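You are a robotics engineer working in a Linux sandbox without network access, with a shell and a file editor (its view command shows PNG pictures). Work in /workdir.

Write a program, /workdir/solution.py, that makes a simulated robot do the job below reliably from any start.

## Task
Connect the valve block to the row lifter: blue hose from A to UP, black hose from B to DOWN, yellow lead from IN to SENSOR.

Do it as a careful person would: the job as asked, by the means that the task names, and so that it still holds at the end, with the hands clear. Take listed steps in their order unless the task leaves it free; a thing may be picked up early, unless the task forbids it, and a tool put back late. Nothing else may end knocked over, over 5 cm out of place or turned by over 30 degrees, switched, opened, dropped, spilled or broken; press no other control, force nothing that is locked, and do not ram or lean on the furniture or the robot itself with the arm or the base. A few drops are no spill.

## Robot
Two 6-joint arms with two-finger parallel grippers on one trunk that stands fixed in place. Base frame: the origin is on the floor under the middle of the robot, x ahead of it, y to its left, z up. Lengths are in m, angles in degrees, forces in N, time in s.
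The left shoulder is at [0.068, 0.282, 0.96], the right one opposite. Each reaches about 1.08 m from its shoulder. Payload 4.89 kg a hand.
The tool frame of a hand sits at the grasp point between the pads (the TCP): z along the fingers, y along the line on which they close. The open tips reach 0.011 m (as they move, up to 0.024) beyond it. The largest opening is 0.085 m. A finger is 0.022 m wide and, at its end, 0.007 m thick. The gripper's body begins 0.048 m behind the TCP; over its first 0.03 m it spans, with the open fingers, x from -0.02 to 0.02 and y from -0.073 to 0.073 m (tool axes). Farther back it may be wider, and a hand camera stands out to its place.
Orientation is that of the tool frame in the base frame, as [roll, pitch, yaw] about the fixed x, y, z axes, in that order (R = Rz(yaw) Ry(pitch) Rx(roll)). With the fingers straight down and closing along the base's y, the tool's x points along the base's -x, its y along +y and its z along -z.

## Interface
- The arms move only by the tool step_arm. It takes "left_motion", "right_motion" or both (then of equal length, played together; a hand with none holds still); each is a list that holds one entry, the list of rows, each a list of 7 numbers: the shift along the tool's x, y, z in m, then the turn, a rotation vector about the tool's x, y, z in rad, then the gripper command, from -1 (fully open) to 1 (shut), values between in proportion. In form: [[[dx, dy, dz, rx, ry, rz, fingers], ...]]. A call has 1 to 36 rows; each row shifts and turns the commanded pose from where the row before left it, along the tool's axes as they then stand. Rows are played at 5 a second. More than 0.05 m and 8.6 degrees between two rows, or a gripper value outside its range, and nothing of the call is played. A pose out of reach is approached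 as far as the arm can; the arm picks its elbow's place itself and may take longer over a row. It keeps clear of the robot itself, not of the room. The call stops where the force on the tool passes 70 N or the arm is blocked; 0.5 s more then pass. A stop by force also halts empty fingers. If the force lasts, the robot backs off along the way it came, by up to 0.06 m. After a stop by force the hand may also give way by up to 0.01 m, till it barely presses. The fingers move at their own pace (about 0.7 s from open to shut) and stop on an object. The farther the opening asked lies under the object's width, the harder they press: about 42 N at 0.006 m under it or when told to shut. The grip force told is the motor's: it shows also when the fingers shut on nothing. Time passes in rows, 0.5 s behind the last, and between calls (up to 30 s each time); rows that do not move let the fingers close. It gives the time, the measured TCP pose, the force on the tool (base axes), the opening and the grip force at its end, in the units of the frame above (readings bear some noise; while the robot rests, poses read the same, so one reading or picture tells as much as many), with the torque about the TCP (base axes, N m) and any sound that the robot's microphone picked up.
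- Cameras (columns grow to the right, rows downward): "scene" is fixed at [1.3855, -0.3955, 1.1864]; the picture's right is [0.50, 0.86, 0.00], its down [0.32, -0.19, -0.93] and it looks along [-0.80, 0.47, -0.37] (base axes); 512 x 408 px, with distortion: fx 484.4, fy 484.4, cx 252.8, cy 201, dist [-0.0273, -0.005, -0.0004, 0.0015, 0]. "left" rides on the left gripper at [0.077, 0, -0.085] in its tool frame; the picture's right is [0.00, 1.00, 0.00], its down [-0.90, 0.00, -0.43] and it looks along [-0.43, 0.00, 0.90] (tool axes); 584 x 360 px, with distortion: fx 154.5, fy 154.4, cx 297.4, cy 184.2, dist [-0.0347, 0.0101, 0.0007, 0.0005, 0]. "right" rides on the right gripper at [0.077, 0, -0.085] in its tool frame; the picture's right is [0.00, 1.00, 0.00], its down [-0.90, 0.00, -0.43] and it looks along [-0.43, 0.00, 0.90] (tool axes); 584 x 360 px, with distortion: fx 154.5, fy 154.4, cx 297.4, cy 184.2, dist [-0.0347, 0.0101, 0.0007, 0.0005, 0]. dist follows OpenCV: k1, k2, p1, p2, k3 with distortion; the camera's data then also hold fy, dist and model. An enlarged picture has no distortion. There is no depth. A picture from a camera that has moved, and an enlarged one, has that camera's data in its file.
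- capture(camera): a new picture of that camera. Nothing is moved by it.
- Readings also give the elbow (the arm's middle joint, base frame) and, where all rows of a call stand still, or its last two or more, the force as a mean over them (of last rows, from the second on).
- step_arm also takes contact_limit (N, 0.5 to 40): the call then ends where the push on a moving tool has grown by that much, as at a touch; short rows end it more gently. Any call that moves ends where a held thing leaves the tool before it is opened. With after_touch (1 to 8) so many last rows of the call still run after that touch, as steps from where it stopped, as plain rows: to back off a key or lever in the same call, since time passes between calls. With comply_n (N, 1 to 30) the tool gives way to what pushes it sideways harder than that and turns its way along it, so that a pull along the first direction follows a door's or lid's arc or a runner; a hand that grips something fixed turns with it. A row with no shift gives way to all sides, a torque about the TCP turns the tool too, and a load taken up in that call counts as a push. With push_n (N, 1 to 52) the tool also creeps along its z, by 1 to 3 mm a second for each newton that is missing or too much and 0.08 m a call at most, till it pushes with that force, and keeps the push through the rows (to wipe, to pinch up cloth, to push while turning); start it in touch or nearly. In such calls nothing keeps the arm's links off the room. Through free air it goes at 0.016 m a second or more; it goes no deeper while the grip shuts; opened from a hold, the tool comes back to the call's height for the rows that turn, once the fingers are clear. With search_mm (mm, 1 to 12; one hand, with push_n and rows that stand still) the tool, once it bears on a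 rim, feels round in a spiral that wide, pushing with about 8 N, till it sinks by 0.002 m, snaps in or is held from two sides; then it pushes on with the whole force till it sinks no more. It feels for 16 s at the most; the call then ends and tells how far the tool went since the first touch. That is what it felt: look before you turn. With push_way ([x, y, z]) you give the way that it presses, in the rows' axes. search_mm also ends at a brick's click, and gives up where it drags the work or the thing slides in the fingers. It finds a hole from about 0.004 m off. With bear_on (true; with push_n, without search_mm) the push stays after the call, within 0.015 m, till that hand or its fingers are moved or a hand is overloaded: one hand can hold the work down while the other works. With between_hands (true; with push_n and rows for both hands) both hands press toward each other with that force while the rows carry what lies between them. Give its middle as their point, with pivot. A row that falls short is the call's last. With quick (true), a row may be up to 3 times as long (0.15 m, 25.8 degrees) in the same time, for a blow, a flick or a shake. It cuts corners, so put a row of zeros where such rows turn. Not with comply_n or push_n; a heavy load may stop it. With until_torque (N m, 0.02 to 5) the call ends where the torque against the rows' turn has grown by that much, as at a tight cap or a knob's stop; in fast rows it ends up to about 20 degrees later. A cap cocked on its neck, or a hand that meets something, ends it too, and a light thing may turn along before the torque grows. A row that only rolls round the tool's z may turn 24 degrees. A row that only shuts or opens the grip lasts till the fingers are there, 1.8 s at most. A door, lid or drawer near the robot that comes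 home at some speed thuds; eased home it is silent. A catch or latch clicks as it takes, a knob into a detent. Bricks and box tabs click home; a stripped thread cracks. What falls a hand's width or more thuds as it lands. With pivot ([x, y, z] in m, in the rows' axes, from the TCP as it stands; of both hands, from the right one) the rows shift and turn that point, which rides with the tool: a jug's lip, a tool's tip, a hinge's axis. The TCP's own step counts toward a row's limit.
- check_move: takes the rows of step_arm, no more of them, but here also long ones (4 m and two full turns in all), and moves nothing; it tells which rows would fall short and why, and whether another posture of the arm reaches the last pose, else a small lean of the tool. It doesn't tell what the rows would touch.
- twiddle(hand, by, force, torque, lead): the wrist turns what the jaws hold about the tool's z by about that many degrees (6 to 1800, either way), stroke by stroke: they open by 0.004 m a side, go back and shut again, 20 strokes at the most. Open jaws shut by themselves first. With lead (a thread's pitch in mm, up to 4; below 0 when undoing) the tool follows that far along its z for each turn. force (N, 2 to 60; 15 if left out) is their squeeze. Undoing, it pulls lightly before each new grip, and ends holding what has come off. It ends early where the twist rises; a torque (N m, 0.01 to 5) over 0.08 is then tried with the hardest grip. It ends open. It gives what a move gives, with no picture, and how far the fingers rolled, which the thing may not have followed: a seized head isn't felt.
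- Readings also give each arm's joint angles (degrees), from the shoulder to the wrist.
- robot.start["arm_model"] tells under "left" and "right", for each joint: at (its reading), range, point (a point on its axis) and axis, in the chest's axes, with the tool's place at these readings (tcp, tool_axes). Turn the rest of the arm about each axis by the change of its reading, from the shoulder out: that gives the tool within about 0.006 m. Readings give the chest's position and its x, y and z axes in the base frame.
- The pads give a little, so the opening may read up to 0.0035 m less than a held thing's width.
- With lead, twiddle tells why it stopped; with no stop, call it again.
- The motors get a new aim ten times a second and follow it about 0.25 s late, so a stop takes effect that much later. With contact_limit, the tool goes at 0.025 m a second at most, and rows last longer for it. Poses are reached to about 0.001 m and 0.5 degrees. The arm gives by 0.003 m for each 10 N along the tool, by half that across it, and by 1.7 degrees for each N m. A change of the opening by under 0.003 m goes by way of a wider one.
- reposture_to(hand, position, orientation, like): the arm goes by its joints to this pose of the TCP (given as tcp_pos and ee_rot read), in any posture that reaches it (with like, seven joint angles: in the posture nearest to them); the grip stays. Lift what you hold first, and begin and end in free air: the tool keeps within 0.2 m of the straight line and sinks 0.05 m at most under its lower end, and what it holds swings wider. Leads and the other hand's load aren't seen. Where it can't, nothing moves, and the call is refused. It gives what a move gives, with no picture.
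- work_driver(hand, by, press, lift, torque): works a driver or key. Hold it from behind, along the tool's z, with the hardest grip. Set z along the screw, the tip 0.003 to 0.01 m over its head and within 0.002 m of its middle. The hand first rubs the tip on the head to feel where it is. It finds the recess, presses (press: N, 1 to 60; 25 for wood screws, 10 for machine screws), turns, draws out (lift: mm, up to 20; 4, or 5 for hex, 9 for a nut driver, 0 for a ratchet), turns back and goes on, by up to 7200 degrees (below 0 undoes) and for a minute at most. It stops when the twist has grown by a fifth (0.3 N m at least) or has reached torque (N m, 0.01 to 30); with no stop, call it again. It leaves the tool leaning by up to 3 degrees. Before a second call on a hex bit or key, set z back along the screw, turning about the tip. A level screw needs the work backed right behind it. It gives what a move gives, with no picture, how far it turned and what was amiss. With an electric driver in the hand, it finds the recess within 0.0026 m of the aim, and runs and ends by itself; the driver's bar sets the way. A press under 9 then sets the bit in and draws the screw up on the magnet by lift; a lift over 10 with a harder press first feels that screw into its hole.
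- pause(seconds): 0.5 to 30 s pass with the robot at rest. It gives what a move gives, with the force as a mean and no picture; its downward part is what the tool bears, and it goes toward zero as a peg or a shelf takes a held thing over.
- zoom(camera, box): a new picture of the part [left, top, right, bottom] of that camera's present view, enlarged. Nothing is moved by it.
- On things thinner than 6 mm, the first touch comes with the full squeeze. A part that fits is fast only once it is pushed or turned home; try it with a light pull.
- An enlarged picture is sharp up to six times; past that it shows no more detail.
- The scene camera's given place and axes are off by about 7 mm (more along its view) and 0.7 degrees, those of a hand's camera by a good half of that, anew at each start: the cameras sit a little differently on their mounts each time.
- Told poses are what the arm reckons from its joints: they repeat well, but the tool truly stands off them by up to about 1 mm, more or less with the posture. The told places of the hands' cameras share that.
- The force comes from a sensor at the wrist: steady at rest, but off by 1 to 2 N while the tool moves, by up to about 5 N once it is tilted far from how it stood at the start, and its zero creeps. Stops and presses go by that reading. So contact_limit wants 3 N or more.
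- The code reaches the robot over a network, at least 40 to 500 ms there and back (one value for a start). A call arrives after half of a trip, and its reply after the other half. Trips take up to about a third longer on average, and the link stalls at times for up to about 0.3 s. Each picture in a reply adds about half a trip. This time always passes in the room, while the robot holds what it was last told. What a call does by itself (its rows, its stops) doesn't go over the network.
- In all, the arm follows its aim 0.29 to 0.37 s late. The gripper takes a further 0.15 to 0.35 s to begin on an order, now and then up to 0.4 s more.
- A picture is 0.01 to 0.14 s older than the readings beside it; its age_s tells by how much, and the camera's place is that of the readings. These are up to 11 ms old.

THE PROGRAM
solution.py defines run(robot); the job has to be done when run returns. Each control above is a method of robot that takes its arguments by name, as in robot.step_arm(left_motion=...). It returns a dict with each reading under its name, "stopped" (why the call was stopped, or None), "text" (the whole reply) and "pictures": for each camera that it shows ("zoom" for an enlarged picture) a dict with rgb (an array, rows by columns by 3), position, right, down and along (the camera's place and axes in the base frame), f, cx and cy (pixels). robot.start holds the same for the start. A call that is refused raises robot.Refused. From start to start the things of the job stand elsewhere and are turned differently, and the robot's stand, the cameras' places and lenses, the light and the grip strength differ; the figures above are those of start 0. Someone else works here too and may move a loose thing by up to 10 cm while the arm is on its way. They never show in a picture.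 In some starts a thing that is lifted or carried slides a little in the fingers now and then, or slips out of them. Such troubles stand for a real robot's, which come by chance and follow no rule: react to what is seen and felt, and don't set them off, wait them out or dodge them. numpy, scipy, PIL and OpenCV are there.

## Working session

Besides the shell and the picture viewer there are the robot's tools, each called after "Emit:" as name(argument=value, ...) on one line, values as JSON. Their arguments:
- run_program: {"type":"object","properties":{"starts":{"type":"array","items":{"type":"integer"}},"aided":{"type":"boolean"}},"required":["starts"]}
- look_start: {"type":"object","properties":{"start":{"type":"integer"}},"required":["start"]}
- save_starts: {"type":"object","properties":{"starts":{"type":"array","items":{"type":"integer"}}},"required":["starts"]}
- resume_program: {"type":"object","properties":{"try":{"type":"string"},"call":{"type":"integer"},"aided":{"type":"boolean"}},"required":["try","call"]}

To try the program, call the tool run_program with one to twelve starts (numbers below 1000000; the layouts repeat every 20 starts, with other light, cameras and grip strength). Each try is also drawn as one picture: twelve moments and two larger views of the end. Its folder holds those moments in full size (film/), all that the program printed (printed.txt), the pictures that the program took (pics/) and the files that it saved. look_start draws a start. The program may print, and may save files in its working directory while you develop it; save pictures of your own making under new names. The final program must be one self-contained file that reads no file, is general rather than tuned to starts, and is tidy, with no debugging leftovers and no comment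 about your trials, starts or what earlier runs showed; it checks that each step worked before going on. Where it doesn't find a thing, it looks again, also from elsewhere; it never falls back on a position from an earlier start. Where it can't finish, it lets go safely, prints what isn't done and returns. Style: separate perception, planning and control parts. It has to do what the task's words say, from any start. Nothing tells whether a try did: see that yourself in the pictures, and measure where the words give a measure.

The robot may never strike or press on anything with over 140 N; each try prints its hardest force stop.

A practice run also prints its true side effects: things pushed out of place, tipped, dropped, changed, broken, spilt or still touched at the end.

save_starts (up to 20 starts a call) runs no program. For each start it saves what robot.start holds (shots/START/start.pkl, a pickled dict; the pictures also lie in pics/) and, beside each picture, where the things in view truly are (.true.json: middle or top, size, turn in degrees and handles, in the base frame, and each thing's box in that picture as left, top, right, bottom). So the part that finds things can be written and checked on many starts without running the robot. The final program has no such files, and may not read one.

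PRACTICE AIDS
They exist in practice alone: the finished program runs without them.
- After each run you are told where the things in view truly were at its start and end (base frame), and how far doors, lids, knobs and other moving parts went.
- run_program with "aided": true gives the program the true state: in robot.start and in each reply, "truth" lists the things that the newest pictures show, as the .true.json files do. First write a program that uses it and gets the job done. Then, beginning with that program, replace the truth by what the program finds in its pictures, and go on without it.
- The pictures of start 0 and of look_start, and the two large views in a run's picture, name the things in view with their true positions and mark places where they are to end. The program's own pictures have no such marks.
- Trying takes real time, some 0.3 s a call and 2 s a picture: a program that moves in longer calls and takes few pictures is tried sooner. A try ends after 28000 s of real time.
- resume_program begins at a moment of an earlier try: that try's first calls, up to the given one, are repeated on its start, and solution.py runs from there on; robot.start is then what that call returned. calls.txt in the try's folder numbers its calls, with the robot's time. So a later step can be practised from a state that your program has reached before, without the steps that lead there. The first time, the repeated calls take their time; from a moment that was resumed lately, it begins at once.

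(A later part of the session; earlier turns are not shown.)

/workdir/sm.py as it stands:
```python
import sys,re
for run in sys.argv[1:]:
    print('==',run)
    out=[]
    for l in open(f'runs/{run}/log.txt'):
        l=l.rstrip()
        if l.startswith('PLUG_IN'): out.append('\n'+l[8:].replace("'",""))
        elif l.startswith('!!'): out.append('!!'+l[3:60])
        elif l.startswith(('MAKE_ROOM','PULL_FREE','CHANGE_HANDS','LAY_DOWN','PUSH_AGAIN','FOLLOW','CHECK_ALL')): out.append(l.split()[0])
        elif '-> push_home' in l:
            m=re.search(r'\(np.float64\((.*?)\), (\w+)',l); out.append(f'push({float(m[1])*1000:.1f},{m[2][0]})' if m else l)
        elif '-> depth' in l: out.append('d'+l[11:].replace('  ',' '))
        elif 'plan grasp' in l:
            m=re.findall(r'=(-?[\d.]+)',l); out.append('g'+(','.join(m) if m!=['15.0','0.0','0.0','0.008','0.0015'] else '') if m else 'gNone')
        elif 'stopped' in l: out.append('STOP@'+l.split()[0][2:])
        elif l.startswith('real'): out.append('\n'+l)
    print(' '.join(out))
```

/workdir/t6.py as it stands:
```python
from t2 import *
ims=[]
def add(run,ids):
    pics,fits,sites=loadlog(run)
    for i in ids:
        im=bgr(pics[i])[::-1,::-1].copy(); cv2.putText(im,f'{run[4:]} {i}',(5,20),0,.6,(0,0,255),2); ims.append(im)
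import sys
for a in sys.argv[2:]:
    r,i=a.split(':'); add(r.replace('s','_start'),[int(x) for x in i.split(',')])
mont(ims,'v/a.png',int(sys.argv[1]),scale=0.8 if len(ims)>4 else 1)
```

Emit:
run_program(starts=[60,80,62,82,67,89,92,75,77,63])

```text
start 60: the program ran to its end; ended at 895 s after 515 calls; force stops 0; side effects: none; picture: runs/019_start60/film.png
truly, at the start (base frame, m): blue air hose middle [0.767, 0.051, 0.722]; blue hose plug middle [0.533, 0.103, 0.727], turned 53.0 degrees; blue hose plug middle [1.004, 0.078, 0.727], turned -59.0 degrees; black air hose middle [0.712, -0.031, 0.723]; black hose plug middle [0.476, 0.017, 0.727], turned 57.0 degrees; black hose plug middle [0.95, 0.004, 0.727], turned -58.0 degrees; yellow sensor lead middle [0.627, -0.01, 0.722]; yellow lead plug middle [0.403, -0.026, 0.727], turned 57.0 degrees; yellow lead plug middle [0.857, 0.058, 0.727], turned -59.0 degrees; hook-up chart middle [0.651, 0.364, 0.853], turned 12.0 degrees
truly, at the end (base frame, m): blue air hose middle [0.668, 0.059, 0.733]; blue hose plug middle [0.485, 0.136, 0.758], turned 0.0 degrees; blue hose plug middle [0.855, 0.136, 0.758], turned 0.0 degrees; black air hose middle [0.683, 0.032, 0.734]; black hose plug middle [0.535, 0.136, 0.758], turned 0.0 degrees; black hose plug middle [0.805, 0.136, 0.758], turned 0.0 degrees; yellow sensor lead middle [0.728, 0.047, 0.738]; yellow lead plug middle [0.585, 0.136, 0.758], turned -1.0 degrees; yellow lead plug middle [0.905, 0.136, 0.758], turned 0.0 degrees
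Laying the yellow plug for SENSOR aside: the fingers hold no plug: they stand 0.0 mm apart
Laying the yellow plug for SENSOR aside: the right hand did not arrive: out of reach
The blue plug in UP needs another push
All six plugs are home.

start 80: the program ran to its end; ended at 624 s after 346 calls; force stops 1, the hardest at 70 N; side effects: none; picture: runs/019_start80/film.png
truly, at the start (base frame, m): blue air hose middle [0.767, 0.051, 0.722]; blue hose plug middle [0.533, 0.103, 0.727], turned 53.0 degrees; blue hose plug middle [1.004, 0.078, 0.727], turned -59.0 degrees; black air hose middle [0.712, -0.031, 0.723]; black hose plug middle [0.476, 0.017, 0.727], turned 57.0 degrees; black hose plug middle [0.95, 0.004, 0.727], turned -58.0 degrees; yellow sensor lead middle [0.627, -0.01, 0.722]; yellow lead plug middle [0.403, -0.026, 0.727], turned 57.0 degrees; yellow lead plug middle [0.857, 0.058, 0.727], turned -59.0 degrees; hook-up chart middle [0.651, 0.364, 0.853], turned 12.0 degrees
truly, at the end (base frame, m): blue air hose middle [0.672, 0.057, 0.734]; blue hose plug middle [0.485, 0.136, 0.758], turned 1.0 degrees; blue hose plug middle [0.855, 0.136, 0.758], turned 0.0 degrees; black air hose middle [0.67, 0.025, 0.734]; black hose plug middle [0.535, 0.136, 0.758], turned 0.0 degrees; black hose plug middle [0.805, 0.136, 0.758], turned 0.0 degrees; yellow sensor lead middle [0.734, 0.041, 0.739]; yellow lead plug middle [0.585, 0.136, 0.758], turned 0.0 degrees; yellow lead plug middle [0.905, 0.136, 0.758], turned 0.0 degrees
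Laying the yellow plug for SENSOR aside: the fingers hold no plug: they stand 12.4 mm apart
Laying the yellow plug for SENSOR aside: the fingers hold no plug: they stand 12.4 mm apart
All six plugs are home.

start 62: the program ran to its end; ended at 599 s after 321 calls; force stops 0; side effects: none; picture: runs/019_start62/film.png
truly, at the start (base frame, m): blue air hose middle [0.771, -0.108, 0.722]; blue hose plug middle [0.629, 0.084, 0.727], turned 12.0 degrees; blue hose plug middle [0.969, -0.243, 0.727], turned -100.0 degrees; black air hose middle [0.619, 0.074, 0.723]; black hose plug middle [0.51, 0.289, 0.727], turned 4.0 degrees; black hose plug middle [0.798, -0.084, 0.727], turned -108.0 degrees; yellow sensor lead middle [0.643, -0.032, 0.723]; yellow lead plug middle [0.489, 0.151, 0.727], turned 16.0 degrees; yellow lead plug middle [0.848, -0.156, 0.728], turned -97.0 degrees; hook-up chart middle [0.875, 0.272, 0.853], turned -48.0 degrees
truly, at the end (base frame, m): blue air hose middle [0.659, -0.01, 0.734]; blue hose plug middle [0.581, 0.177, 0.758], turned -45.0 degrees; blue hose plug middle [0.842, -0.084, 0.758], turned -45.0 degrees; black air hose middle [0.635, -0.036, 0.735]; black hose plug middle [0.616, 0.142, 0.758], turned -45.0 degrees; black hose plug middle [0.807, -0.049, 0.758], turned -45.0 degrees; yellow sensor lead middle [0.693, -0.078, 0.74]; yellow lead plug middle [0.651, 0.107, 0.758], turned -45.0 degrees; yellow lead plug middle [0.878, -0.12, 0.758], turned -45.0 degrees
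All six plugs are home.

start 82: the program ran to its end; ended at 1018 s after 492 calls; force stops 0; side effects: none; picture: runs/019_start82/film.png
truly, at the start (base frame, m): blue air hose middle [0.771, -0.108, 0.722]; blue hose plug middle [0.629, 0.084, 0.727], turned 12.0 degrees; blue hose plug middle [0.969, -0.243, 0.727], turned -100.0 degrees; black air hose middle [0.619, 0.074, 0.723]; black hose plug middle [0.51, 0.289, 0.727], turned 4.0 degrees; black hose plug middle [0.798, -0.084, 0.727], turned -108.0 degrees; yellow sensor lead middle [0.643, -0.032, 0.723]; yellow lead plug middle [0.489, 0.151, 0.727], turned 16.0 degrees; yellow lead plug middle [0.848, -0.156, 0.728], turned -97.0 degrees; hook-up chart middle [0.875, 0.272, 0.853], turned -48.0 degrees
truly, at the end (base frame, m): blue air hose middle [0.669, -0.013, 0.734]; blue hose plug middle [0.581, 0.177, 0.758], turned -45.0 degrees; blue hose plug middle [0.842, -0.085, 0.758], turned -44.0 degrees; black air hose middle [0.633, -0.035, 0.734]; black hose plug middle [0.616, 0.142, 0.758], turned -45.0 degrees; black hose plug middle [0.807, -0.049, 0.758], turned -45.0 degrees; yellow sensor lead middle [0.694, -0.077, 0.743]; yellow lead plug middle [0.651, 0.107, 0.758], turned -45.0 degrees; yellow lead plug middle [0.877, -0.12, 0.758], turned -40.0 degrees
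The black plug for DOWN: the fingers hold no plug: they stand 0.0 mm apart
The black plug for DOWN: the fingers hold no plug: they stand 0.0 mm apart
The blue plug in A needs another push
All six plugs are home.

start 67: the program ran to its end; ended at 1101 s after 643 calls; force stops 0; side effects: none; picture: runs/019_start67/film.png
truly, at the start (base frame, m): blue air hose middle [0.549, -0.089, 0.722]; blue hose plug middle [0.43, 0.119, 0.727], turned 5.0 degrees; blue hose plug middle [0.729, -0.246, 0.727], turned -107.0 degrees; black air hose middle [0.628, -0.07, 0.723]; black hose plug middle [0.512, 0.127, 0.728], turned -6.0 degrees; black hose plug middle [0.828, -0.203, 0.727], turned -104.0 degrees; yellow sensor lead middle [0.581, 0.012, 0.722]; yellow lead plug middle [0.44, 0.203, 0.727], turned 10.0 degrees; yellow lead plug middle [0.777, -0.129, 0.727], turned -104.0 degrees
truly, at the end (base frame, m): blue air hose middle [0.674, -0.009, 0.739]; blue hose plug middle [0.581, 0.177, 0.758], turned -43.0 degrees; blue hose plug middle [0.842, -0.084, 0.758], turned -45.0 degrees; black air hose middle [0.685, -0.038, 0.738]; black hose plug middle [0.616, 0.142, 0.758], turned -45.0 degrees; black hose plug middle [0.807, -0.049, 0.758], turned -45.0 degrees; yellow sensor lead middle [0.705, -0.057, 0.74]; yellow lead plug middle [0.651, 0.106, 0.758], turned -46.0 degrees; yellow lead plug middle [0.877, -0.12, 0.758], turned -45.0 degrees
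The yellow plug for SENSOR: neither the yellow plug nor its cable can be grasped
The blue plug in UP needs another push
The black plug in DOWN needs another push
All six plugs are home.

start 89: the program ran to its end; ended at 770 s after 368 calls; force stops 0; side effects: none; picture: runs/019_start89/film.png
truly, at the start (base frame, m): blue air hose middle [0.568, -0.032, 0.723]; blue hose plug middle [0.412, 0.15, 0.727], turned 16.0 degrees; blue hose plug middle [0.775, -0.153, 0.728], turned -96.0 degrees; black air hose middle [0.728, -0.111, 0.726]; black hose plug middle [0.571, 0.074, 0.727], turned 18.0 degrees; black hose plug middle [0.938, -0.222, 0.727], turned -95.0 degrees; yellow sensor lead middle [0.645, -0.059, 0.722]; yellow lead plug middle [0.502, 0.133, 0.727], turned 12.0 degrees; yellow lead plug middle [0.842, -0.194, 0.727], turned -100.0 degrees; hook-up chart middle [0.806, 0.264, 0.853], turned -32.0 degrees
truly, at the end (base frame, m): blue air hose middle [0.622, -0.048, 0.734]; blue hose plug middle [0.545, 0.142, 0.758], turned -45.0 degrees; blue hose plug middle [0.807, -0.119, 0.758], turned -45.0 degrees; black air hose middle [0.616, -0.068, 0.734]; black hose plug middle [0.58, 0.107, 0.758], turned -45.0 degrees; black hose plug middle [0.771, -0.084, 0.758], turned -45.0 degrees; yellow sensor lead middle [0.666, -0.104, 0.734]; yellow lead plug middle [0.616, 0.071, 0.758], turned -45.0 degrees; yellow lead plug middle [0.842, -0.155, 0.758], turned -45.0 degrees
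The black plug for DOWN: the fingers hold no plug: they stand 9.7 mm apart
All six plugs are home.

start 92: the program ran to its end; ended at 723 s after 406 calls; force stops 1, the hardest at 70 N; side effects: none; picture: runs/019_start92/film.png
truly, at the start (base frame, m): blue air hose middle [0.686, -0.104, 0.723]; blue hose plug middle [0.588, 0.115, 0.727], turned 1.0 degrees; blue hose plug middle [0.847, -0.271, 0.727], turned -103.0 degrees; black air hose middle [0.637, -0.077, 0.722]; black hose plug middle [0.496, 0.123, 0.727], turned 26.0 degrees; black hose plug middle [0.817, -0.206, 0.727], turned -84.0 degrees; yellow sensor lead middle [0.568, -0.035, 0.724]; yellow lead plug middle [0.389, 0.128, 0.727], turned 29.0 degrees; yellow lead plug middle [0.787, -0.12, 0.728], turned -82.0 degrees; hook-up chart middle [0.872, 0.231, 0.853], turned -35.0 degrees
truly, at the end (base frame, m): blue air hose middle [0.654, -0.01, 0.736]; blue hose plug middle [0.581, 0.177, 0.758], turned -44.0 degrees; blue hose plug middle [0.842, -0.084, 0.758], turned -45.0 degrees; black air hose middle [0.635, -0.034, 0.734]; black hose plug middle [0.616, 0.142, 0.758], turned -45.0 degrees; black hose plug middle [0.807, -0.049, 0.758], turned -45.0 degrees; yellow sensor lead middle [0.704, -0.07, 0.742]; yellow lead plug middle [0.651, 0.107, 0.758], turned -45.0 degrees; yellow lead plug middle [0.878, -0.12, 0.758], turned -45.0 degrees
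The black plug for DOWN: the fingers hold no plug: they stand 9.6 mm apart
The black plug for DOWN: the fingers hold no plug: they stand 0.0 mm apart
The black plug for DOWN: the fingers hold no plug: they stand 11.5 mm apart
The yellow plug for IN: the fingers hold no plug: they stand 0.0 mm apart
The yellow plug for IN: the fingers hold no plug: they stand 0.0 mm apart
All six plugs are home.

start 75: the program ran to its end; ended at 580 s after 311 calls; force stops 0; side effects: none; picture: runs/019_start75/film.png
truly, at the start (base frame, m): blue air hose middle [0.544, -0.107, 0.722]; blue hose plug middle [0.41, 0.092, 0.727], turned 9.0 degrees; blue hose plug middle [0.735, -0.251, 0.727], turned -103.0 degrees; black air hose middle [0.723, -0.087, 0.722]; black hose plug middle [0.585, 0.109, 0.727], turned 11.0 degrees; black hose plug middle [0.917, -0.226, 0.727], turned -101.0 degrees; yellow sensor lead middle [0.557, 0.016, 0.722]; yellow lead plug middle [0.434, 0.221, 0.727], turned 7.0 degrees; yellow lead plug middle [0.741, -0.137, 0.727], turned -105.0 degrees; hook-up chart middle [0.839, 0.228, 0.853], turned -57.0 degrees
truly, at the end (base frame, m): blue air hose middle [0.656, -0.009, 0.74]; blue hose plug middle [0.581, 0.177, 0.758], turned -45.0 degrees; blue hose plug middle [0.842, -0.084, 0.758], turned -45.0 degrees; black air hose middle [0.638, -0.037, 0.734]; black hose plug middle [0.616, 0.142, 0.758], turned -45.0 degrees; black hose plug middle [0.807, -0.049, 0.758], turned -45.0 degrees; yellow sensor lead middle [0.69, -0.069, 0.737]; yellow lead plug middle [0.651, 0.107, 0.758], turned -45.0 degrees; yellow lead plug middle [0.878, -0.12, 0.758], turned -44.0 degrees
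The yellow plug for SENSOR: the fingers hold no plug: they stand 0.0 mm apart
All six plugs are home.

start 77: the program ran to its end; ended at 564 s after 306 calls; force stops 0; side effects: none; picture: runs/019_start77/film.png
truly, at the start (base frame, m): blue air hose middle [0.52, -0.052, 0.722]; blue hose plug middle [0.389, 0.149, 0.727], turned 9.0 degrees; blue hose plug middle [0.709, -0.198, 0.727], turned -103.0 degrees; black air hose middle [0.646, -0.075, 0.722]; black hose plug middle [0.487, 0.104, 0.727], turned 17.0 degrees; black hose plug middle [0.854, -0.192, 0.727], turned -95.0 degrees; yellow sensor lead middle [0.615, 0.009, 0.722]; yellow lead plug middle [0.46, 0.189, 0.727], turned 12.0 degrees; yellow lead plug middle [0.799, -0.14, 0.727], turned -100.0 degrees; hook-up chart middle [0.876, 0.199, 0.853], turned -36.0 degrees
truly, at the end (base frame, m): blue air hose middle [0.621, 0.026, 0.736]; blue hose plug middle [0.545, 0.213, 0.758], turned -45.0 degrees; blue hose plug middle [0.807, -0.049, 0.758], turned -45.0 degrees; black air hose middle [0.596, 0.002, 0.736]; black hose plug middle [0.581, 0.177, 0.758], turned -45.0 degrees; black hose plug middle [0.771, -0.014, 0.758], turned -45.0 degrees; yellow sensor lead middle [0.676, -0.039, 0.735]; yellow lead plug middle [0.616, 0.142, 0.758], turned -45.0 degrees; yellow lead plug middle [0.842, -0.084, 0.758], turned -45.0 degrees
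All six plugs are home.

start 63: the program ran to its end; ended at 601 s after 307 calls; force stops 0; side effects: none; picture: runs/019_start63/film.png
truly, at the start (base frame, m): blue air hose middle [0.743, -0.069, 0.722]; blue hose plug middle [0.588, 0.113, 0.727], turned 16.0 degrees; blue hose plug middle [0.95, -0.19, 0.727], turned -96.0 degrees; black air hose middle [0.594, 0.032, 0.723]; black hose plug middle [0.444, 0.22, 0.727], turned 17.0 degrees; black hose plug middle [0.796, -0.095, 0.727], turned -98.0 degrees; yellow sensor lead middle [0.637, -0.016, 0.724]; yellow lead plug middle [0.513, 0.182, 0.727], turned 2.0 degrees; yellow lead plug middle [0.827, -0.166, 0.727], turned -109.0 degrees; hook-up chart middle [0.891, 0.253, 0.853], turned -29.0 degrees
truly, at the end (base frame, m): blue air hose middle [0.657, -0.008, 0.734]; blue hose plug middle [0.581, 0.177, 0.758], turned -45.0 degrees; blue hose plug middle [0.842, -0.084, 0.758], turned -45.0 degrees; black air hose middle [0.63, -0.027, 0.735]; black hose plug middle [0.616, 0.142, 0.758], turned -45.0 degrees; black hose plug middle [0.807, -0.049, 0.758], turned -45.0 degrees; yellow sensor lead middle [0.691, -0.065, 0.735]; yellow lead plug middle [0.651, 0.107, 0.758], turned -45.0 degrees; yellow lead plug middle [0.877, -0.12, 0.758], turned -45.0 degrees
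All six plugs are home.
```

```bash
cd /workdir && for r in 80 92; do echo == $r; n=$(grep -n -E "passed|70|blocked" runs/019_start$r/log.txt | grep stopped | grep -v "as much as was asked" | head -1 | cut -d: -f1); sed -n "$((n-12)),$((n+8))p" runs/019_start$r/log.txt | cut -c1-330; done; python3 sm.py 019_start82 019_start67 019_start60 019_start92 019_start80 | sed -E 's/ d\[[^]]*\]//g; s/,0.008,0.0015//g'
```

```text
== 80
  t=145.9 r n=6 [] [-59.2, -90.0, 140.8] h=0.1 t=-0.1 F=[0.2, -0.0, 0.4] gap=0.0852 miss=1.0  
  t=147.2 r n=3 [] [-59.3, -88.8, 140.4] h=0.1 t=0.0 F=[0.2, -0.4, 0.3] gap=0.0852 miss=0.5  
   find yellow pic 23 ['B(-78,-185,7.5 h-50)']
   fit inspect yellow pic23 m=0.60 B(-78,-185,6.5 h-50) | vs guess [0.3, 0.1, -1.0] [0.3, -0.2, -0.1]
   plan grasp Grasp(tilt=8.0, twist=0.0, set_back=0.0, play=0.008, tips=0.0045) 0.5s
PICK_UP ['yellow']
  t=151.8 r n=12 [] [-89.2, -171.1, 58.0] h=-50.3 t=8.3 F=[0.3, -0.1, 0.4] gap=0.0336 miss=0.3  
   fit pick_up yellow pic24 m=0.64 B(-79,-185,7.0 h-50) | vs guess [-1.0, -0.5, 0.6] [-0.1, 0.9, -0.0]
  t=155.2 r n=10 ['cont'] [-90.3, -171.3, 30.1] h=-50.3 t=8.3 F=[0.5, -0.4, 0.7] gap=0.0336 miss=0.8  
  t=156.5 r n=1 [] [-89.6, -171.4, 34.6] h=-50.3 t=8.3 F=[0.2, 0.9, 6.8] gap=0.0124 miss=4.6  
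!! pick_up the fingers hold no plug: they stand 12.4 mm apart
FREE_HAND []
  t=158.0 r n=1 [] [-89.7, -171.8, 39.7] h=-50.4 t=8.4 F=[0.6, -0.4, 0.5] gap=0.0211 miss=0.0 stopped in row 1 (right hand): the force on the tool passed its limit at 70 N (the readings are from after the stop); the commanded pose is now the measured one 
  t=159.8 r n=6 [] [-89.3, -172.2, 134.9] h=-50.4 t=8.4 F=[0.1, -0.2, 0.2] gap=0.0276 miss=0.6  
  t=163.4 r n=14 [] [-18.4, 246.7, 255.6] h=-0.0 t=0.0 F=[-0.0, -0.3, 0.3] gap=0.0852 miss=0.6  
  t=166.1 r n=9 [] [-27.0, -11.9, 254.8] h=-0.0 t=0.0 F=[0.0, 0.4, 0.5] gap=0.0852 miss=0.7  
  t=167.4 r n=3 [] [-27.2, -11.8, 255.8] h=-0.0 t=0.0 F=[0.1, -0.0, 0.0] gap=0.0852 miss=0.7  
  t=169.4 r n=5 [] [-59.9, -114.5, 278.9] h=-0.1 t=15.2 F=[0.5, 0.4, 0.0] gap=0.0852 miss=0.8  
  t=170.7 r n=3 [] [-59.9, -114.0, 278.2] h=-0.1 t=15.1 F=[0.3, -0.1, 0.0] gap=0.0852 miss=0.4  
   find yellow pic 25 ['B(-34,53,7.5 h-20)']
   find yellow pic 26 ['B(-36,53,7.5 h-20)', 'B(-77,-186,7.5 h-50)']
== 92
  t=378.4 r n=7 [] [-12.3, -189.3, 254.9] h=0.1 t=-0.1 F=[0.1, 0.5, 0.0] gap=0.0851 miss=1.1  
  t=379.8 r n=3 [] [-13.5, -189.1, 255.8] h=0.1 t=-0.1 F=[-0.1, 0.2, -0.2] gap=0.0851 miss=0.5  
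   find black pic 47 ['B(-94,-229,7.5 h-45)']
  t=381.8 r n=5 [] [-27.4, -220.7, 140.7] h=0.1 t=-0.1 F=[0.4, 0.2, 0.5] gap=0.0851 miss=1.0  
  t=383.1 r n=3 [] [-26.2, -219.8, 140.8] h=0.1 t=-0.1 F=[-0.2, 0.4, 0.6] gap=0.0851 miss=0.7  
   find black pic 48 ['B(-94,-230,7.5 h-45)']
   fit inspect black pic48 m=0.61 B(-95,-227,7.1 h-40) | vs guess [-1.9, 1.2, -0.4] [-0.1, -1.5, 5.2]
   plan grasp Grasp(tilt=8.0, twist=0.0, set_back=0.0, play=0.008, tips=0.0045) 0.1s
PICK_UP ['black']
  t=386.8 r n=10 [] [-108.3, -215.4, 58.2] h=-39.7 t=8.0 F=[0.1, -0.1, 0.5] gap=0.0328 miss=0.4  
   fit pick_up black pic49 m=0.60 B(-94,-227,7.5 h-40) | vs guess [0.1, 0.2, 0.4] [-0.0, 1.8, -0.0]
  t=390.1 r n=10 ['cont'] [-108.5, -215.1, 29.5] h=-39.7 t=8.0 F=[-0.3, 0.0, 0.9] gap=0.0328 miss=0.8  
  t=391.8 r n=1 [] [-106.5, -215.4, 39.4] h=-40.0 t=8.4 F=[-1.7, -0.1, 5.0] gap=0.0 miss=0.0 stopped in row 1 (right hand): the force on the tool passed its limit at 70 N (the readings are from after the stop); the commanded pose is now the measured one 
!! pick_up the fingers hold no plug: they stand 0.0 mm apart
!! plug_in the fingers hold no plug: they stand 0.0 mm apart
FREE_HAND []
  t=393.3 r n=1 [] [-107.7, -215.2, 38.7] h=-40.0 t=8.2 F=[0.1, 0.5, -0.2] gap=0.028 miss=1.4  
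  t=395.2 r n=6 [] [-107.8, -214.7, 134.2] h=-40.0 t=8.2 F=[-0.4, 0.0, -0.3] gap=0.028 miss=1.7  
  t=396.5 r n=3 [] [-106.5, -215.0, 135.2] h=-40.0 t=8.6 F=[-0.6, 0.4, 0.1] gap=0.028 miss=0.5  
PLUG_IN ['black', 'DOWN']
LOCATE ['black']
== 019_start82
MAKE_ROOM g LAY_DOWN g15.0,24.0,0.0 LAY_DOWN 
[blue, A] g15.0,-12.0,0.0,0.004,0.0045 push(-13.9,F) STOP@199.3 push(-6.1,F) 
[blue, A] PUSH_AGAIN push(1.0,T) 
[blue, UP] g15.0,24.0,0.0 push(-0.2,T) MAKE_ROOM g LAY_DOWN STOP@341.7 
[black, B] g push(0.1,T) 
[black, DOWN] g15.0,12.0,0.0 STOP@498.4 !!carry the fingers hold no plug: they stand 0.0 mm apart !!plug_in the fingers hold no plug: they stand 0.0 mm apart 
[black, DOWN] g STOP@522.8 !!carry the fingers hold no plug: they stand 0.0 mm apart !!plug_in the fingers hold no plug: they stand 0.0 mm apart 
[black, DOWN] PULL_FREE STOP@543.6 
[black, DOWN] g8.0,0.0,0.0,0.008,0.0045 push(0.2,T) MAKE_ROOM 
[yellow, IN] g push(0.4,T) 
[yellow, SENSOR] gNone gNone PULL_FREE STOP@706.8 STOP@712.5 
[yellow, SENSOR] gNone gNone PULL_FREE STOP@742.3 STOP@747.9 
[yellow, SENSOR] gNone gNone PULL_FREE STOP@778.0 STOP@784.4 
[yellow, SENSOR] gNone gNone PULL_FREE STOP@812.1 
[yellow, SENSOR] g8.0,0.0,0.0,0.008,0.0045 push(0.8,T) CHECK_ALL 
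[blue, A] PUSH_AGAIN push(1.3,F) CHECK_ALL 
real 1250 from 17:15:27 cpu 78 rss 212
== 019_start67
MAKE_ROOM g LAY_DOWN STOP@83.7 g LAY_DOWN STOP@125.5 g LAY_DOWN 
[blue, A] g push(1.3,T) 
[blue, UP] g push(1.6,T) MAKE_ROOM 
[black, B] g push(1.5,T) 
[black, DOWN] g8.0,0.0,0.0,0.008,0.0045 push(1.5,T) MAKE_ROOM 
[yellow, IN] g push(1.0,T) 
[yellow, SENSOR] FOLLOW_LEAD PULL_FREE !!pull_free neither the yellow plug nor its cable can be gr !!plug_in neither the yellow plug nor its cable can be gras 
[yellow, SENSOR] FOLLOW_LEAD PULL_FREE STOP@574.3 STOP@579.3 
[yellow, SENSOR] FOLLOW_LEAD PULL_FREE STOP@637.2 
[yellow, SENSOR] gNone gNone PULL_FREE STOP@665.5 STOP@670.3 
[yellow, SENSOR] FOLLOW_LEAD PULL_FREE STOP@728.1 
[yellow, SENSOR] FOLLOW_LEAD PULL_FREE STOP@792.6 STOP@799.8 
[yellow, SENSOR] gNone gNone PULL_FREE STOP@830.3 STOP@836.2 
[yellow, SENSOR] gNone gNone PULL_FREE STOP@860.0 
[yellow, SENSOR] g8.0,0.0,0.0,0.008,0.0045 push(1.2,T) CHECK_ALL 
[blue, UP] PUSH_AGAIN push(1.1,F) CHECK_ALL 
[black, DOWN] PUSH_AGAIN push(2.0,F) CHECK_ALL 
real 1478 from 17:15:24 cpu 89 rss 209
== 019_start60
MAKE_ROOM g LAY_DOWN g8.0,0.0,0.0,0.008,0.0045 LAY_DOWN STOP@120.5 !!carry the fingers hold no plug: they stand 0.0 mm apart !!lay_down the fingers hold no plug: they stand 0.0 mm apar g8.0,0.0,0.0,0.008,0.0045 LAY_DOWN !!let_go the right hand did not arrive: out of reach !!lay_down the right hand did not arrive: out of reach 
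[blue, A] g15.0,-12.0,0.0 push(1.9,T) 
[blue, UP] g22.0,0.0,0.0,0.004,0.0015 push(2.6,T) MAKE_ROOM gNone PULL_FREE STOP@302.4 STOP@307.2 
[black, B] g push(1.7,T) 
[black, DOWN] g push(0.9,T) MAKE_ROOM 
[yellow, IN] g push(2.5,T) 
[yellow, SENSOR] gNone gNone PULL_FREE STOP@540.4 STOP@545.3 
[yellow, SENSOR] gNone gNone PULL_FREE STOP@577.9 STOP@582.9 
[yellow, SENSOR] FOLLOW_LEAD PULL_FREE STOP@634.5 STOP@639.3 
[yellow, SENSOR] FOLLOW_LEAD PULL_FREE STOP@691.3 
[yellow, SENSOR] gNone gNone PULL_FREE STOP@725.7 
[yellow, SENSOR] g push(2.7,T) CHECK_ALL 
[blue, UP] PUSH_AGAIN push(0.4,F) CHECK_ALL 
real 1120 from 17:15:50 cpu 79 rss 192
== 019_start92
MAKE_ROOM g LAY_DOWN STOP@87.8 g LAY_DOWN STOP@130.2 
[blue, A] g push(0.2,T) 
[blue, UP] gNone g15.0,0.0,-0.018 g15.0,0.0,-0.018 LAY_DOWN STOP@232.8 
[blue, UP] g push(0.6,T) MAKE_ROOM 
[black, B] g push(0.6,T) 
[black, DOWN] g8.0,0.0,0.0,0.008,0.0045 !!pick_up the fingers hold no plug: they stand 9.6 mm apart !!plug_in the fingers hold no plug: they stand 9.6 mm apart 
[black, DOWN] g8.0,0.0,0.0,0.008,0.0045 STOP@391.8 !!pick_up the fingers hold no plug: they stand 0.0 mm apart !!plug_in the fingers hold no plug: they stand 0.0 mm apart 
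[black, DOWN] PULL_FREE STOP@411.7 
[black, DOWN] g8.0,0.0,0.0,0.008,0.0045 !!pick_up the fingers hold no plug: they stand 11.5 mm apar !!plug_in the fingers hold no plug: they stand 11.5 mm apar 
[black, DOWN] g8.0,0.0,0.0,0.008,0.0045 push(-0.2,T) MAKE_ROOM 
[yellow, IN] g22.0,24.0,0.005 STOP@519.3 !!carry the fingers hold no plug: they stand 0.0 mm apart !!plug_in the fingers hold no plug: they stand 0.0 mm apart 
[yellow, IN] g22.0,24.0,0.005 STOP@543.6 !!carry the fingers hold no plug: they stand 0.0 mm apart !!plug_in the fingers hold no plug: they stand 0.0 mm apart 
[yellow, IN] PULL_FREE STOP@571.9 
[yellow, IN] g15.0,24.0,0.0 push(0.0,T) 
[yellow, SENSOR] g push(0.6,T) CHECK_ALL 
real 951 from 17:15:54 cpu 60 rss 192
== 019_start80
MAKE_ROOM g LAY_DOWN STOP@92.0 g8.0,0.0,0.0,0.008,0.0045 !!pick_up the fingers hold no plug: they stand 12.4 mm apar g8.0,0.0,0.0,0.008,0.0045 !!pick_up the fingers hold no plug: they stand 12.4 mm apar STOP@158.0 PULL_FREE STOP@187.2 
[blue, A] g15.0,-12.0,0.0 push(-12.5,F) STOP@251.8 push(-0.5,T) 
[blue, UP] g22.0,24.0,0.0 push(0.1,T) MAKE_ROOM g15.0,0.0,0.0,0.008,0.0045 LAY_DOWN 
[black, B] g push(0.1,T) 
[black, DOWN] g push(0.2,T) MAKE_ROOM 
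[yellow, IN] g push(-0.2,T) 
[yellow, SENSOR] g push(-0.4,T) CHECK_ALL 
real 830 from 17:15:27 cpu 59 rss 185
```

```bash
cd /workdir && cat > t20.py <<'E'
import re,glob,os
for f in sorted(glob.glob('runs/01[6-9]_*/log.txt')):
    L=open(f).read().split('\n')
    for i,l in enumerate(L):
        if l.startswith('PICK_UP'):
            g=[x for x in L[max(0,i-30):i] if 'plan grasp Grasp' in x][-1]
            v=re.findall(r'=(-?[\d.]+)',g)
            if v[-1]!='0.0045': continue
            pic=None
            for j in range(i,i+9):
                m=re.search(r'fit pick_up \w+ pic(\d+)',L[j])
                if m: pic=m[1]
                if ' n=1 ' in L[j]:
                    z0=re.search(r', ([\d.]+)\] h',L[j-1]); z1=re.search(r', ([\d.]+)\] h',L[j])
                    print(f[5:-8].replace('_start','s'),pic,v[:4],z0 and z0[1],z1[1],re.search(r'F=.*miss=[\d.]+',L[j])[0],'STOP' if 'stopped' in L[j] else '', L[j+1][:12] if L[j+1].startswith('!!') else ''); break
E
python3 t20.py
```

```text
016s21 13 ['15.0', '0.0', '0.0', '0.008'] 31.0 31.2 F=[-0.1, -0.2, 0.8] gap=0.0173 miss=0.9  
016s21 31 ['8.0', '0.0', '0.0', '0.008'] 29.4 31.1 F=[-1.1, -0.2, 3.7] gap=0.0167 miss=1.2  
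016s21 34 ['8.0', '0.0', '0.0', '0.008'] 30.1 30.6 F=[-0.5, -0.2, 2.5] gap=0.0167 miss=0.7  
016s22 21 ['15.0', '-12.0', '0.0', '0.004'] 29.9 30.8 F=[0.4, -0.2, 1.8] gap=0.0172 miss=0.9  
016s22 48 ['8.0', '0.0', '0.0', '0.008'] 29.2 30.7 F=[-0.4, -0.1, 2.3] gap=0.0168 miss=0.6  
016s22 63 ['8.0', '0.0', '0.0', '0.008'] 30.4 31.4 F=[0.2, -0.9, 2.3] gap=0.0168 miss=1.5  
016s22 66 ['8.0', '0.0', '0.0', '0.008'] 30.1 30.6 F=[0.4, -0.9, 1.9] gap=0.0168 miss=1.0  
016s24 24 ['8.0', '0.0', '0.0', '0.008'] 29.8 31.2 F=[-0.6, 0.6, 3.4] gap=0.0167 miss=1.3  
016s26 22 ['8.0', '0.0', '0.005', '0.008'] 30.0 30.9 F=[-0.4, 0.1, 2.8] gap=0.0167 miss=0.9  
016s29 24 ['15.0', '0.0', '0.0', '0.008'] 30.7 31.0 F=[0.1, -1.7, 0.4] gap=0.0173 miss=1.0  
016s49 24 ['15.0', '0.0', '0.0', '0.008'] 30.8 39.9 F=[-1.6, 3.1, 16.1] gap=0.0023 miss=9.2  !! pick_up t
016s49 27 ['15.0', '0.0', '0.0', '0.008'] 30.2 30.3 F=[-1.3, 0.6, -0.4] gap=0.0172 miss=0.6  
016s52 32 ['15.0', '0.0', '0.0', '0.008'] 30.7 32.5 F=[-1.5, 0.9, 4.1] gap=0.0156 miss=1.8  
016s52 63 ['8.0', '0.0', '0.005', '0.008'] 29.6 30.1 F=[-0.1, 0.7, 2.1] gap=0.0156 miss=0.8  
016s52 66 ['15.0', '0.0', '0.0', '0.008'] 31.4 31.7 F=[-0.4, 0.9, 1.4] gap=0.0148 miss=1.0  
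017s0 47 ['15.0', '0.0', '0.0', '0.008'] 31.8 31.4 F=[1.7, 0.0, 1.0] gap=0.0173 miss=1.0  
017s11 28 ['8.0', '0.0', '0.0', '0.008'] 29.7 30.6 F=[0.3, -0.3, 1.9] gap=0.0168 miss=0.9  
017s4 28 ['8.0', '0.0', '0.0', '0.008'] 30.3 30.5 F=[0.1, 0.1, 0.2] gap=0.0173 miss=1.1  
018s40 19 ['8.0', '0.0', '0.0', '0.008'] 29.8 31.5 F=[0.6, -0.3, 3.0] gap=0.0164 miss=1.4  
018s42 21 ['15.0', '-12.0', '0.0', '0.004'] 30.1 32.2 F=[-1.1, -0.4, 4.8] gap=0.0165 miss=1.4  
018s43 18 ['8.0', '12.0', '0.0', '0.008'] 29.8 30.7 F=[0.5, -0.5, 2.5] gap=0.0168 miss=0.7  
018s45 36 ['8.0', '24.0', '0.005', '0.008'] 29.9 32.7 F=[-0.5, -0.5, 6.2] gap=0.0147 miss=2.9  
018s45 39 ['8.0', '0.0', '0.0', '0.008'] 30.2 31.0 F=[-0.4, -0.8, 2.5] gap=0.0168 miss=1.3  
018s47 44 ['8.0', '0.0', '0.0', '0.008'] 30.2 31.5 F=[-0.2, 0.5, 2.8] gap=0.0163 miss=1.4  
018s57 46 ['8.0', '0.0', '0.0', '0.008'] 29.4 30.6 F=[0.1, -0.6, 3.3] gap=0.0167 miss=0.6  
018s69 34 ['8.0', '0.0', '0.0', '0.008'] 29.6 31.1 F=[1.4, -0.6, 2.9] gap=0.0164 miss=1.1  
018s69 45 ['8.0', '24.0', '0.011', '0.008'] 30.0 31.0 F=[0.7, 0.3, 2.3] gap=0.0157 miss=1.0  
018s69 62 ['8.0', '12.0', '0.005', '0.008'] 29.6 35.4 F=[-0.9, 0.5, 12.0] gap=0.0112 miss=5.4  !! pick_up t
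018s69 75 ['8.0', '0.0', '0.011', '0.008'] 30.1 33.5 F=[1.2, 0.1, 6.7] gap=0.0128 miss=3.6  !! pick_up t
018s69 116 ['8.0', '0.0', '0.0', '0.008'] 30.4 31.6 F=[1.1, 0.4, 2.8] gap=0.0164 miss=1.6  
018s72 32 ['8.0', '0.0', '0.0', '0.008'] 29.9 31.5 F=[0.7, 1.1, 2.1] gap=0.0168 miss=1.5  
019s60 19 ['8.0', '0.0', '0.0', '0.008'] 29.2 35.3 F=[-1.6, 1.2, 9.4] gap=0.0133 miss=5.3  
019s60 24 ['8.0', '0.0', '0.0', '0.008'] 30.0 32.1 F=[-0.6, -0.4, 2.8] gap=0.0163 miss=2.2  
019s63 18 ['8.0', '12.0', '0.0', '0.008'] 29.1 30.8 F=[-0.1, -0.6, 4.8] gap=0.0165 miss=0.7  
019s67 47 ['8.0', '0.0', '0.0', '0.008'] 29.2 30.4 F=[0.9, -0.1, 1.3] gap=0.0168 miss=0.6  
019s67 126 ['8.0', '0.0', '0.0', '0.008'] 30.2 30.5 F=[0.4, -0.1, 0.6] gap=0.016 miss=0.9  
019s75 53 ['8.0', '0.0', '0.0', '0.008'] 29.6 31.0 F=[-0.1, -0.1, 3.6] gap=0.0168 miss=1.0  
019s75 56 ['8.0', '0.0', '0.0', '0.008'] 29.8 31.1 F=[-1.0, 0.4, 2.3] gap=0.0168 miss=1.0  
019s77 51 ['8.0', '0.0', '0.0', '0.008'] 30.2 31.2 F=[-0.2, 0.5, 2.6] gap=0.0168 miss=1.1  
019s80 19 ['8.0', '0.0', '0.0', '0.008'] 30.3 34.6 F=[0.2, 0.4, 6.9] gap=0.0124 miss=4.5  !! pick_up t
019s80 24 ['8.0', '0.0', '0.0', '0.008'] 30.1 34.6 F=[0.2, 0.9, 6.8] gap=0.0124 miss=4.6  !! pick_up t
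019s80 48 ['15.0', '0.0', '0.0', '0.008'] 31.0 31.1 F=[0.4, 0.7, 0.2] gap=0.0173 miss=0.5  
019s82 21 ['15.0', '-12.0', '0.0', '0.004'] 31.1 31.9 F=[-0.7, -0.7, 2.9] gap=0.0168 miss=1.4  
019s82 64 ['8.0', '0.0', '0.0', '0.008'] 29.7 30.8 F=[-0.4, -1.6, 2.6] gap=0.0168 miss=1.1  
019s82 87 ['8.0', '0.0', '0.0', '0.008'] 30.2 30.9 F=[-0.1, 0.1, 2.3] gap=0.0164 miss=1.4  
019s89 23 ['15.0', '0.0', '-0.013', '0.004'] 30.4 30.6 F=[0.9, -1.1, -0.5] gap=0.0173 miss=0.7  
019s89 31 ['8.0', '0.0', '0.0', '0.008'] 29.8 30.7 F=[0.4, -0.4, 2.7] gap=0.0163 miss=1.0  
019s92 46 ['8.0', '0.0', '0.0', '0.008'] 29.9 36.2 F=[-3.7, -1.0, 13.2] gap=0.0096 miss=6.3  !! pick_up t
019s92 49 ['8.0', '0.0', '0.0', '0.008'] 29.5 39.4 F=[-1.7, -0.1, 5.0] gap=0.0 miss=0.0 STOP !! pick_up t
019s92 55 ['8.0', '0.0', '0.0', '0.008'] 30.5 35.8 F=[-1.1, 1.0, 11.6] gap=0.0115 miss=5.7  !! pick_up t
019s92 58 ['8.0', '0.0', '0.0', '0.008'] 29.8 31.3 F=[-0.4, 0.0, 2.8] gap=0.0168 miss=1.3  
```

```bash
cd /workdir && python3 t6.py 3 019s92:46,49,58 019s80:19,24 019s60:19 018s69:62,75 016s49:24
```

```text
(no output)
```

View /workdir/v/a.png

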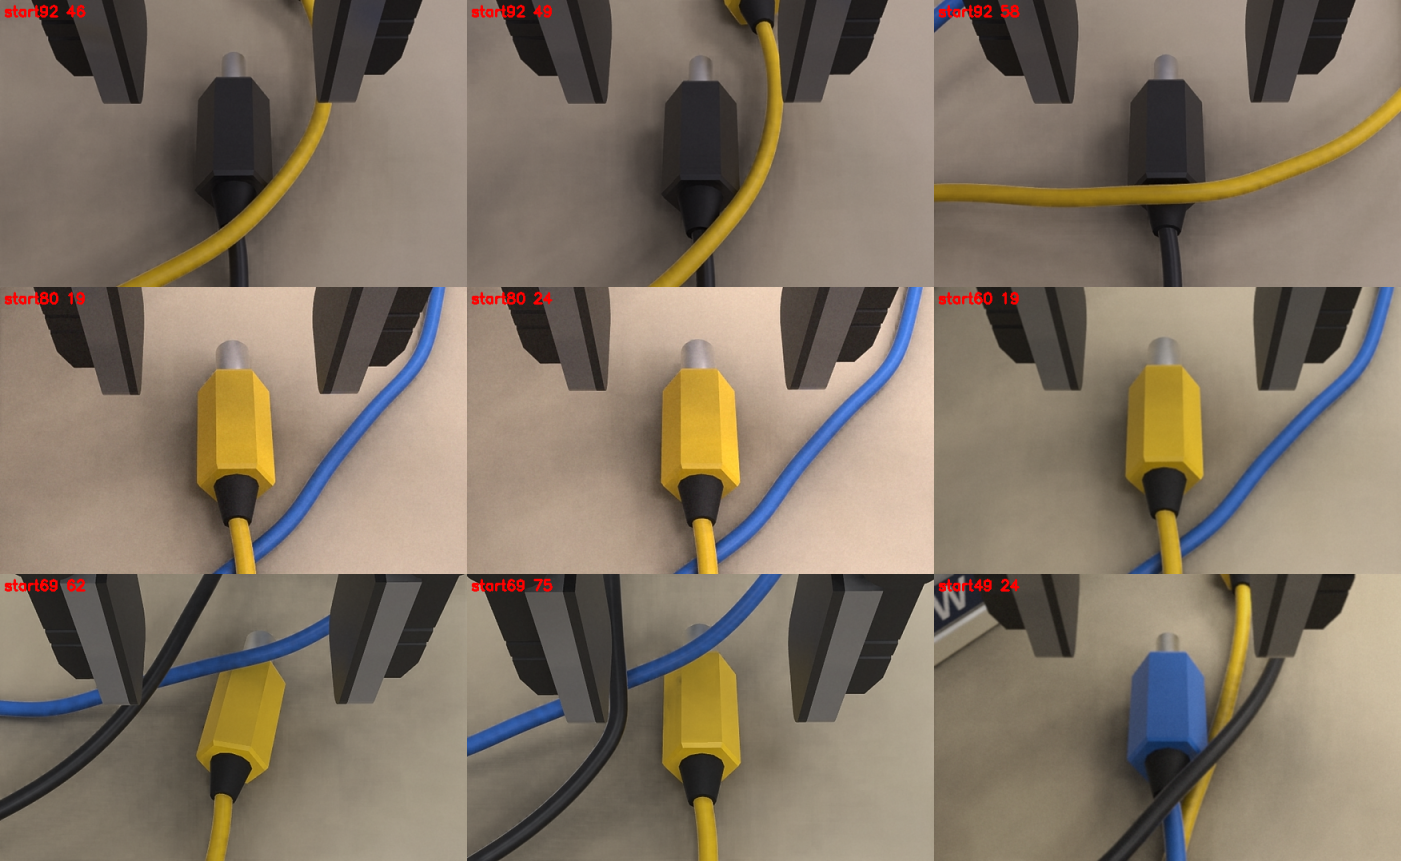

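```bash
cd /workdir && cat > t21.py <<'E'
import re,glob,os,collections,numpy as np
D=collections.defaultdict(list)
for f in sorted(glob.glob('runs/01[6-9]_*/log.txt')):
    L=open(f).read().split('\n')
    for i,l in enumerate(L):
        if l.startswith('PICK_UP'):
            g=[x for x in L[max(0,i-30):i] if 'plan grasp Grasp' in x][-1]
            v=re.findall(r'=(-?[\d.]+)',g)
            for j in range(i,i+9):
                if ' n=1 ' in L[j]:
                    F=float(re.search(r'F=\[.*?, .*?, (.*?)\]',L[j])[1]); gap=float(re.search(r'gap=([\d.]+)',L[j])[1])
                    z0=re.search(r', ([\d.]+)\] h',L[j-1]); z1=re.search(r', ([\d.]+)\] h',L[j])
                    lost=False
                    for x in L[j+1:j+14]:
                        if x.startswith('!! carry the fingers hold no'): lost=True
                        if x.startswith(('INSERT','LET_GO','FREE')): break
                    D[v[-1],v[0]].append((F,gap*1e3,float(z1[1])-float(z0[1]),L[j+1].startswith('!!'),lost)); break
for k in sorted(D):
    a=np.array(D[k],float); print(k,len(a),'F',np.round(np.percentile(a[:,0],[10,50,90,100]),1),'gap',np.round(np.percentile(a[:,1],[0,10,50,90]),1),'rise',np.round(np.percentile(a[:,2],[10,50,90,100]),1),'fail',a[:,3].sum(),'lost',a[:,4].sum())
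E
python3 t21.py; python3 t6.py 3 016s22:48,63,66 018s57:46 019s67:47,126 019s75:53 019s77:51 018s47:44
```

```text
('0.0015', '15.0') 224 F [-0.2  0.6  2.3  7.1] gap [14.8 17.  17.2 17.3] rise [0.  0.1 0.9 3. ] fail 0.0 lost 6.0
('0.0015', '22.0') 17 F [-0.1  2.6  6.5 10.7] gap [14.1 16.  17.2 17.7] rise [0.  0.6 2.7 4.8] fail 0.0 lost 2.0
('0.0015', '30.0') 4 F [-0.3  3.9  8.6 10.1] gap [ 9.7 11.7 16.8 17.3] rise [0.2 1.6 5.  6.1] fail 1.0 lost 1.0
('0.0015', '38.0') 1 F [0.7 0.7 0.7 0.7] gap [18. 18. 18. 18.] rise [0.1 0.1 0.1 0.1] fail 0.0 lost 0.0
('0.0015', '8.0') 4 F [-0.8 -0.5  0.1  0.3] gap [17.2 17.2 17.2 17.3] rise [0.1 0.2 0.2 0.2] fail 0.0 lost 0.0
('0.0045', '15.0') 12 F [-0.3  1.2  4.7 16.1] gap [ 2.3 14.9 17.2 17.3] rise [0.1 0.3 2.1 9.1] fail 1.0 lost 0.0
('0.0045', '8.0') 39 F [ 1.9  2.8  7.4 13.2] gap [ 0.  12.2 16.5 16.8] rise [0.5 1.3 5.4 9.9] fail 7.0 lost 4.0
```

View /workdir/v/a.png

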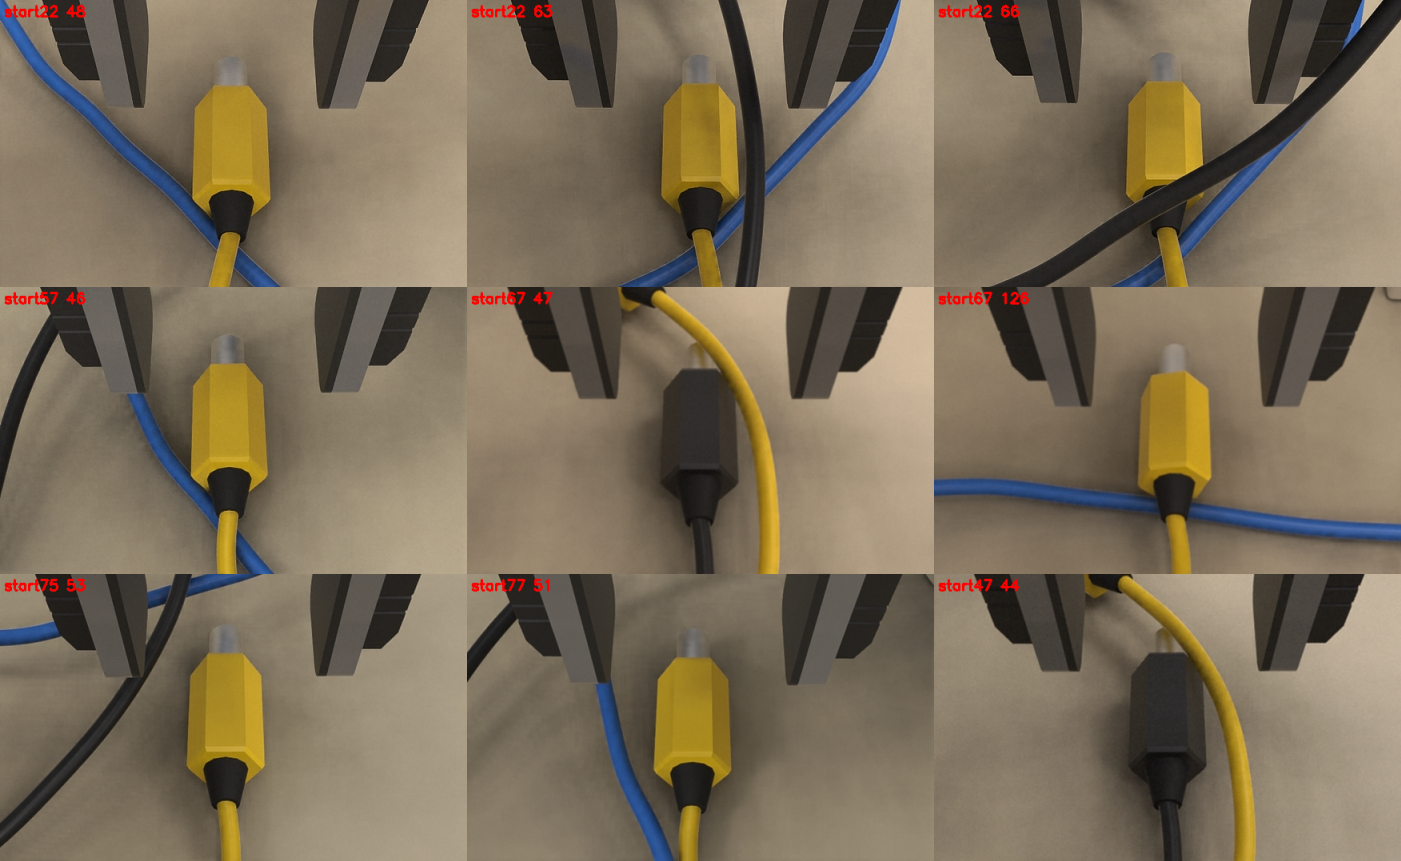

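```bash
cd /workdir && cat > t22.py <<'E'
import re,sys
out=[]
for r in sys.argv[1:]:
    L=open('runs/'+r.replace('s','_start')+'/log.txt').read().split('\n')
    stage=None; first={}; tr=[]
    for l in L:
        if l.startswith('PLUG_IN'): stage=l.split("'")[3]
        m=re.match(r'   find (\w+) pic (\d+)',l)
        if m and stage and stage not in first: first[stage]=m[2]
        m=re.match(r'   trace pic (\d+)',l)
        if m and stage=='SENSOR': tr.append(m[1])
    out.append(f"{r}:{first['UP']},{first['DOWN']},{first['SENSOR']},{tr[len(tr)//2]}")
print(' '.join(out))
E
python3 t6.py 4 $(python3 t22.py 019s67 018s47 019s82 019s60 018s42) && python3 -c "
import cv2;a=cv2.imread('/workdir/v/a.png');cv2.imwrite('/workdir/v/a.png',cv2.resize(a,None,fx=.8,fy=.8,interpolation=cv2.INTER_AREA))"
```

```text
(no output)
```

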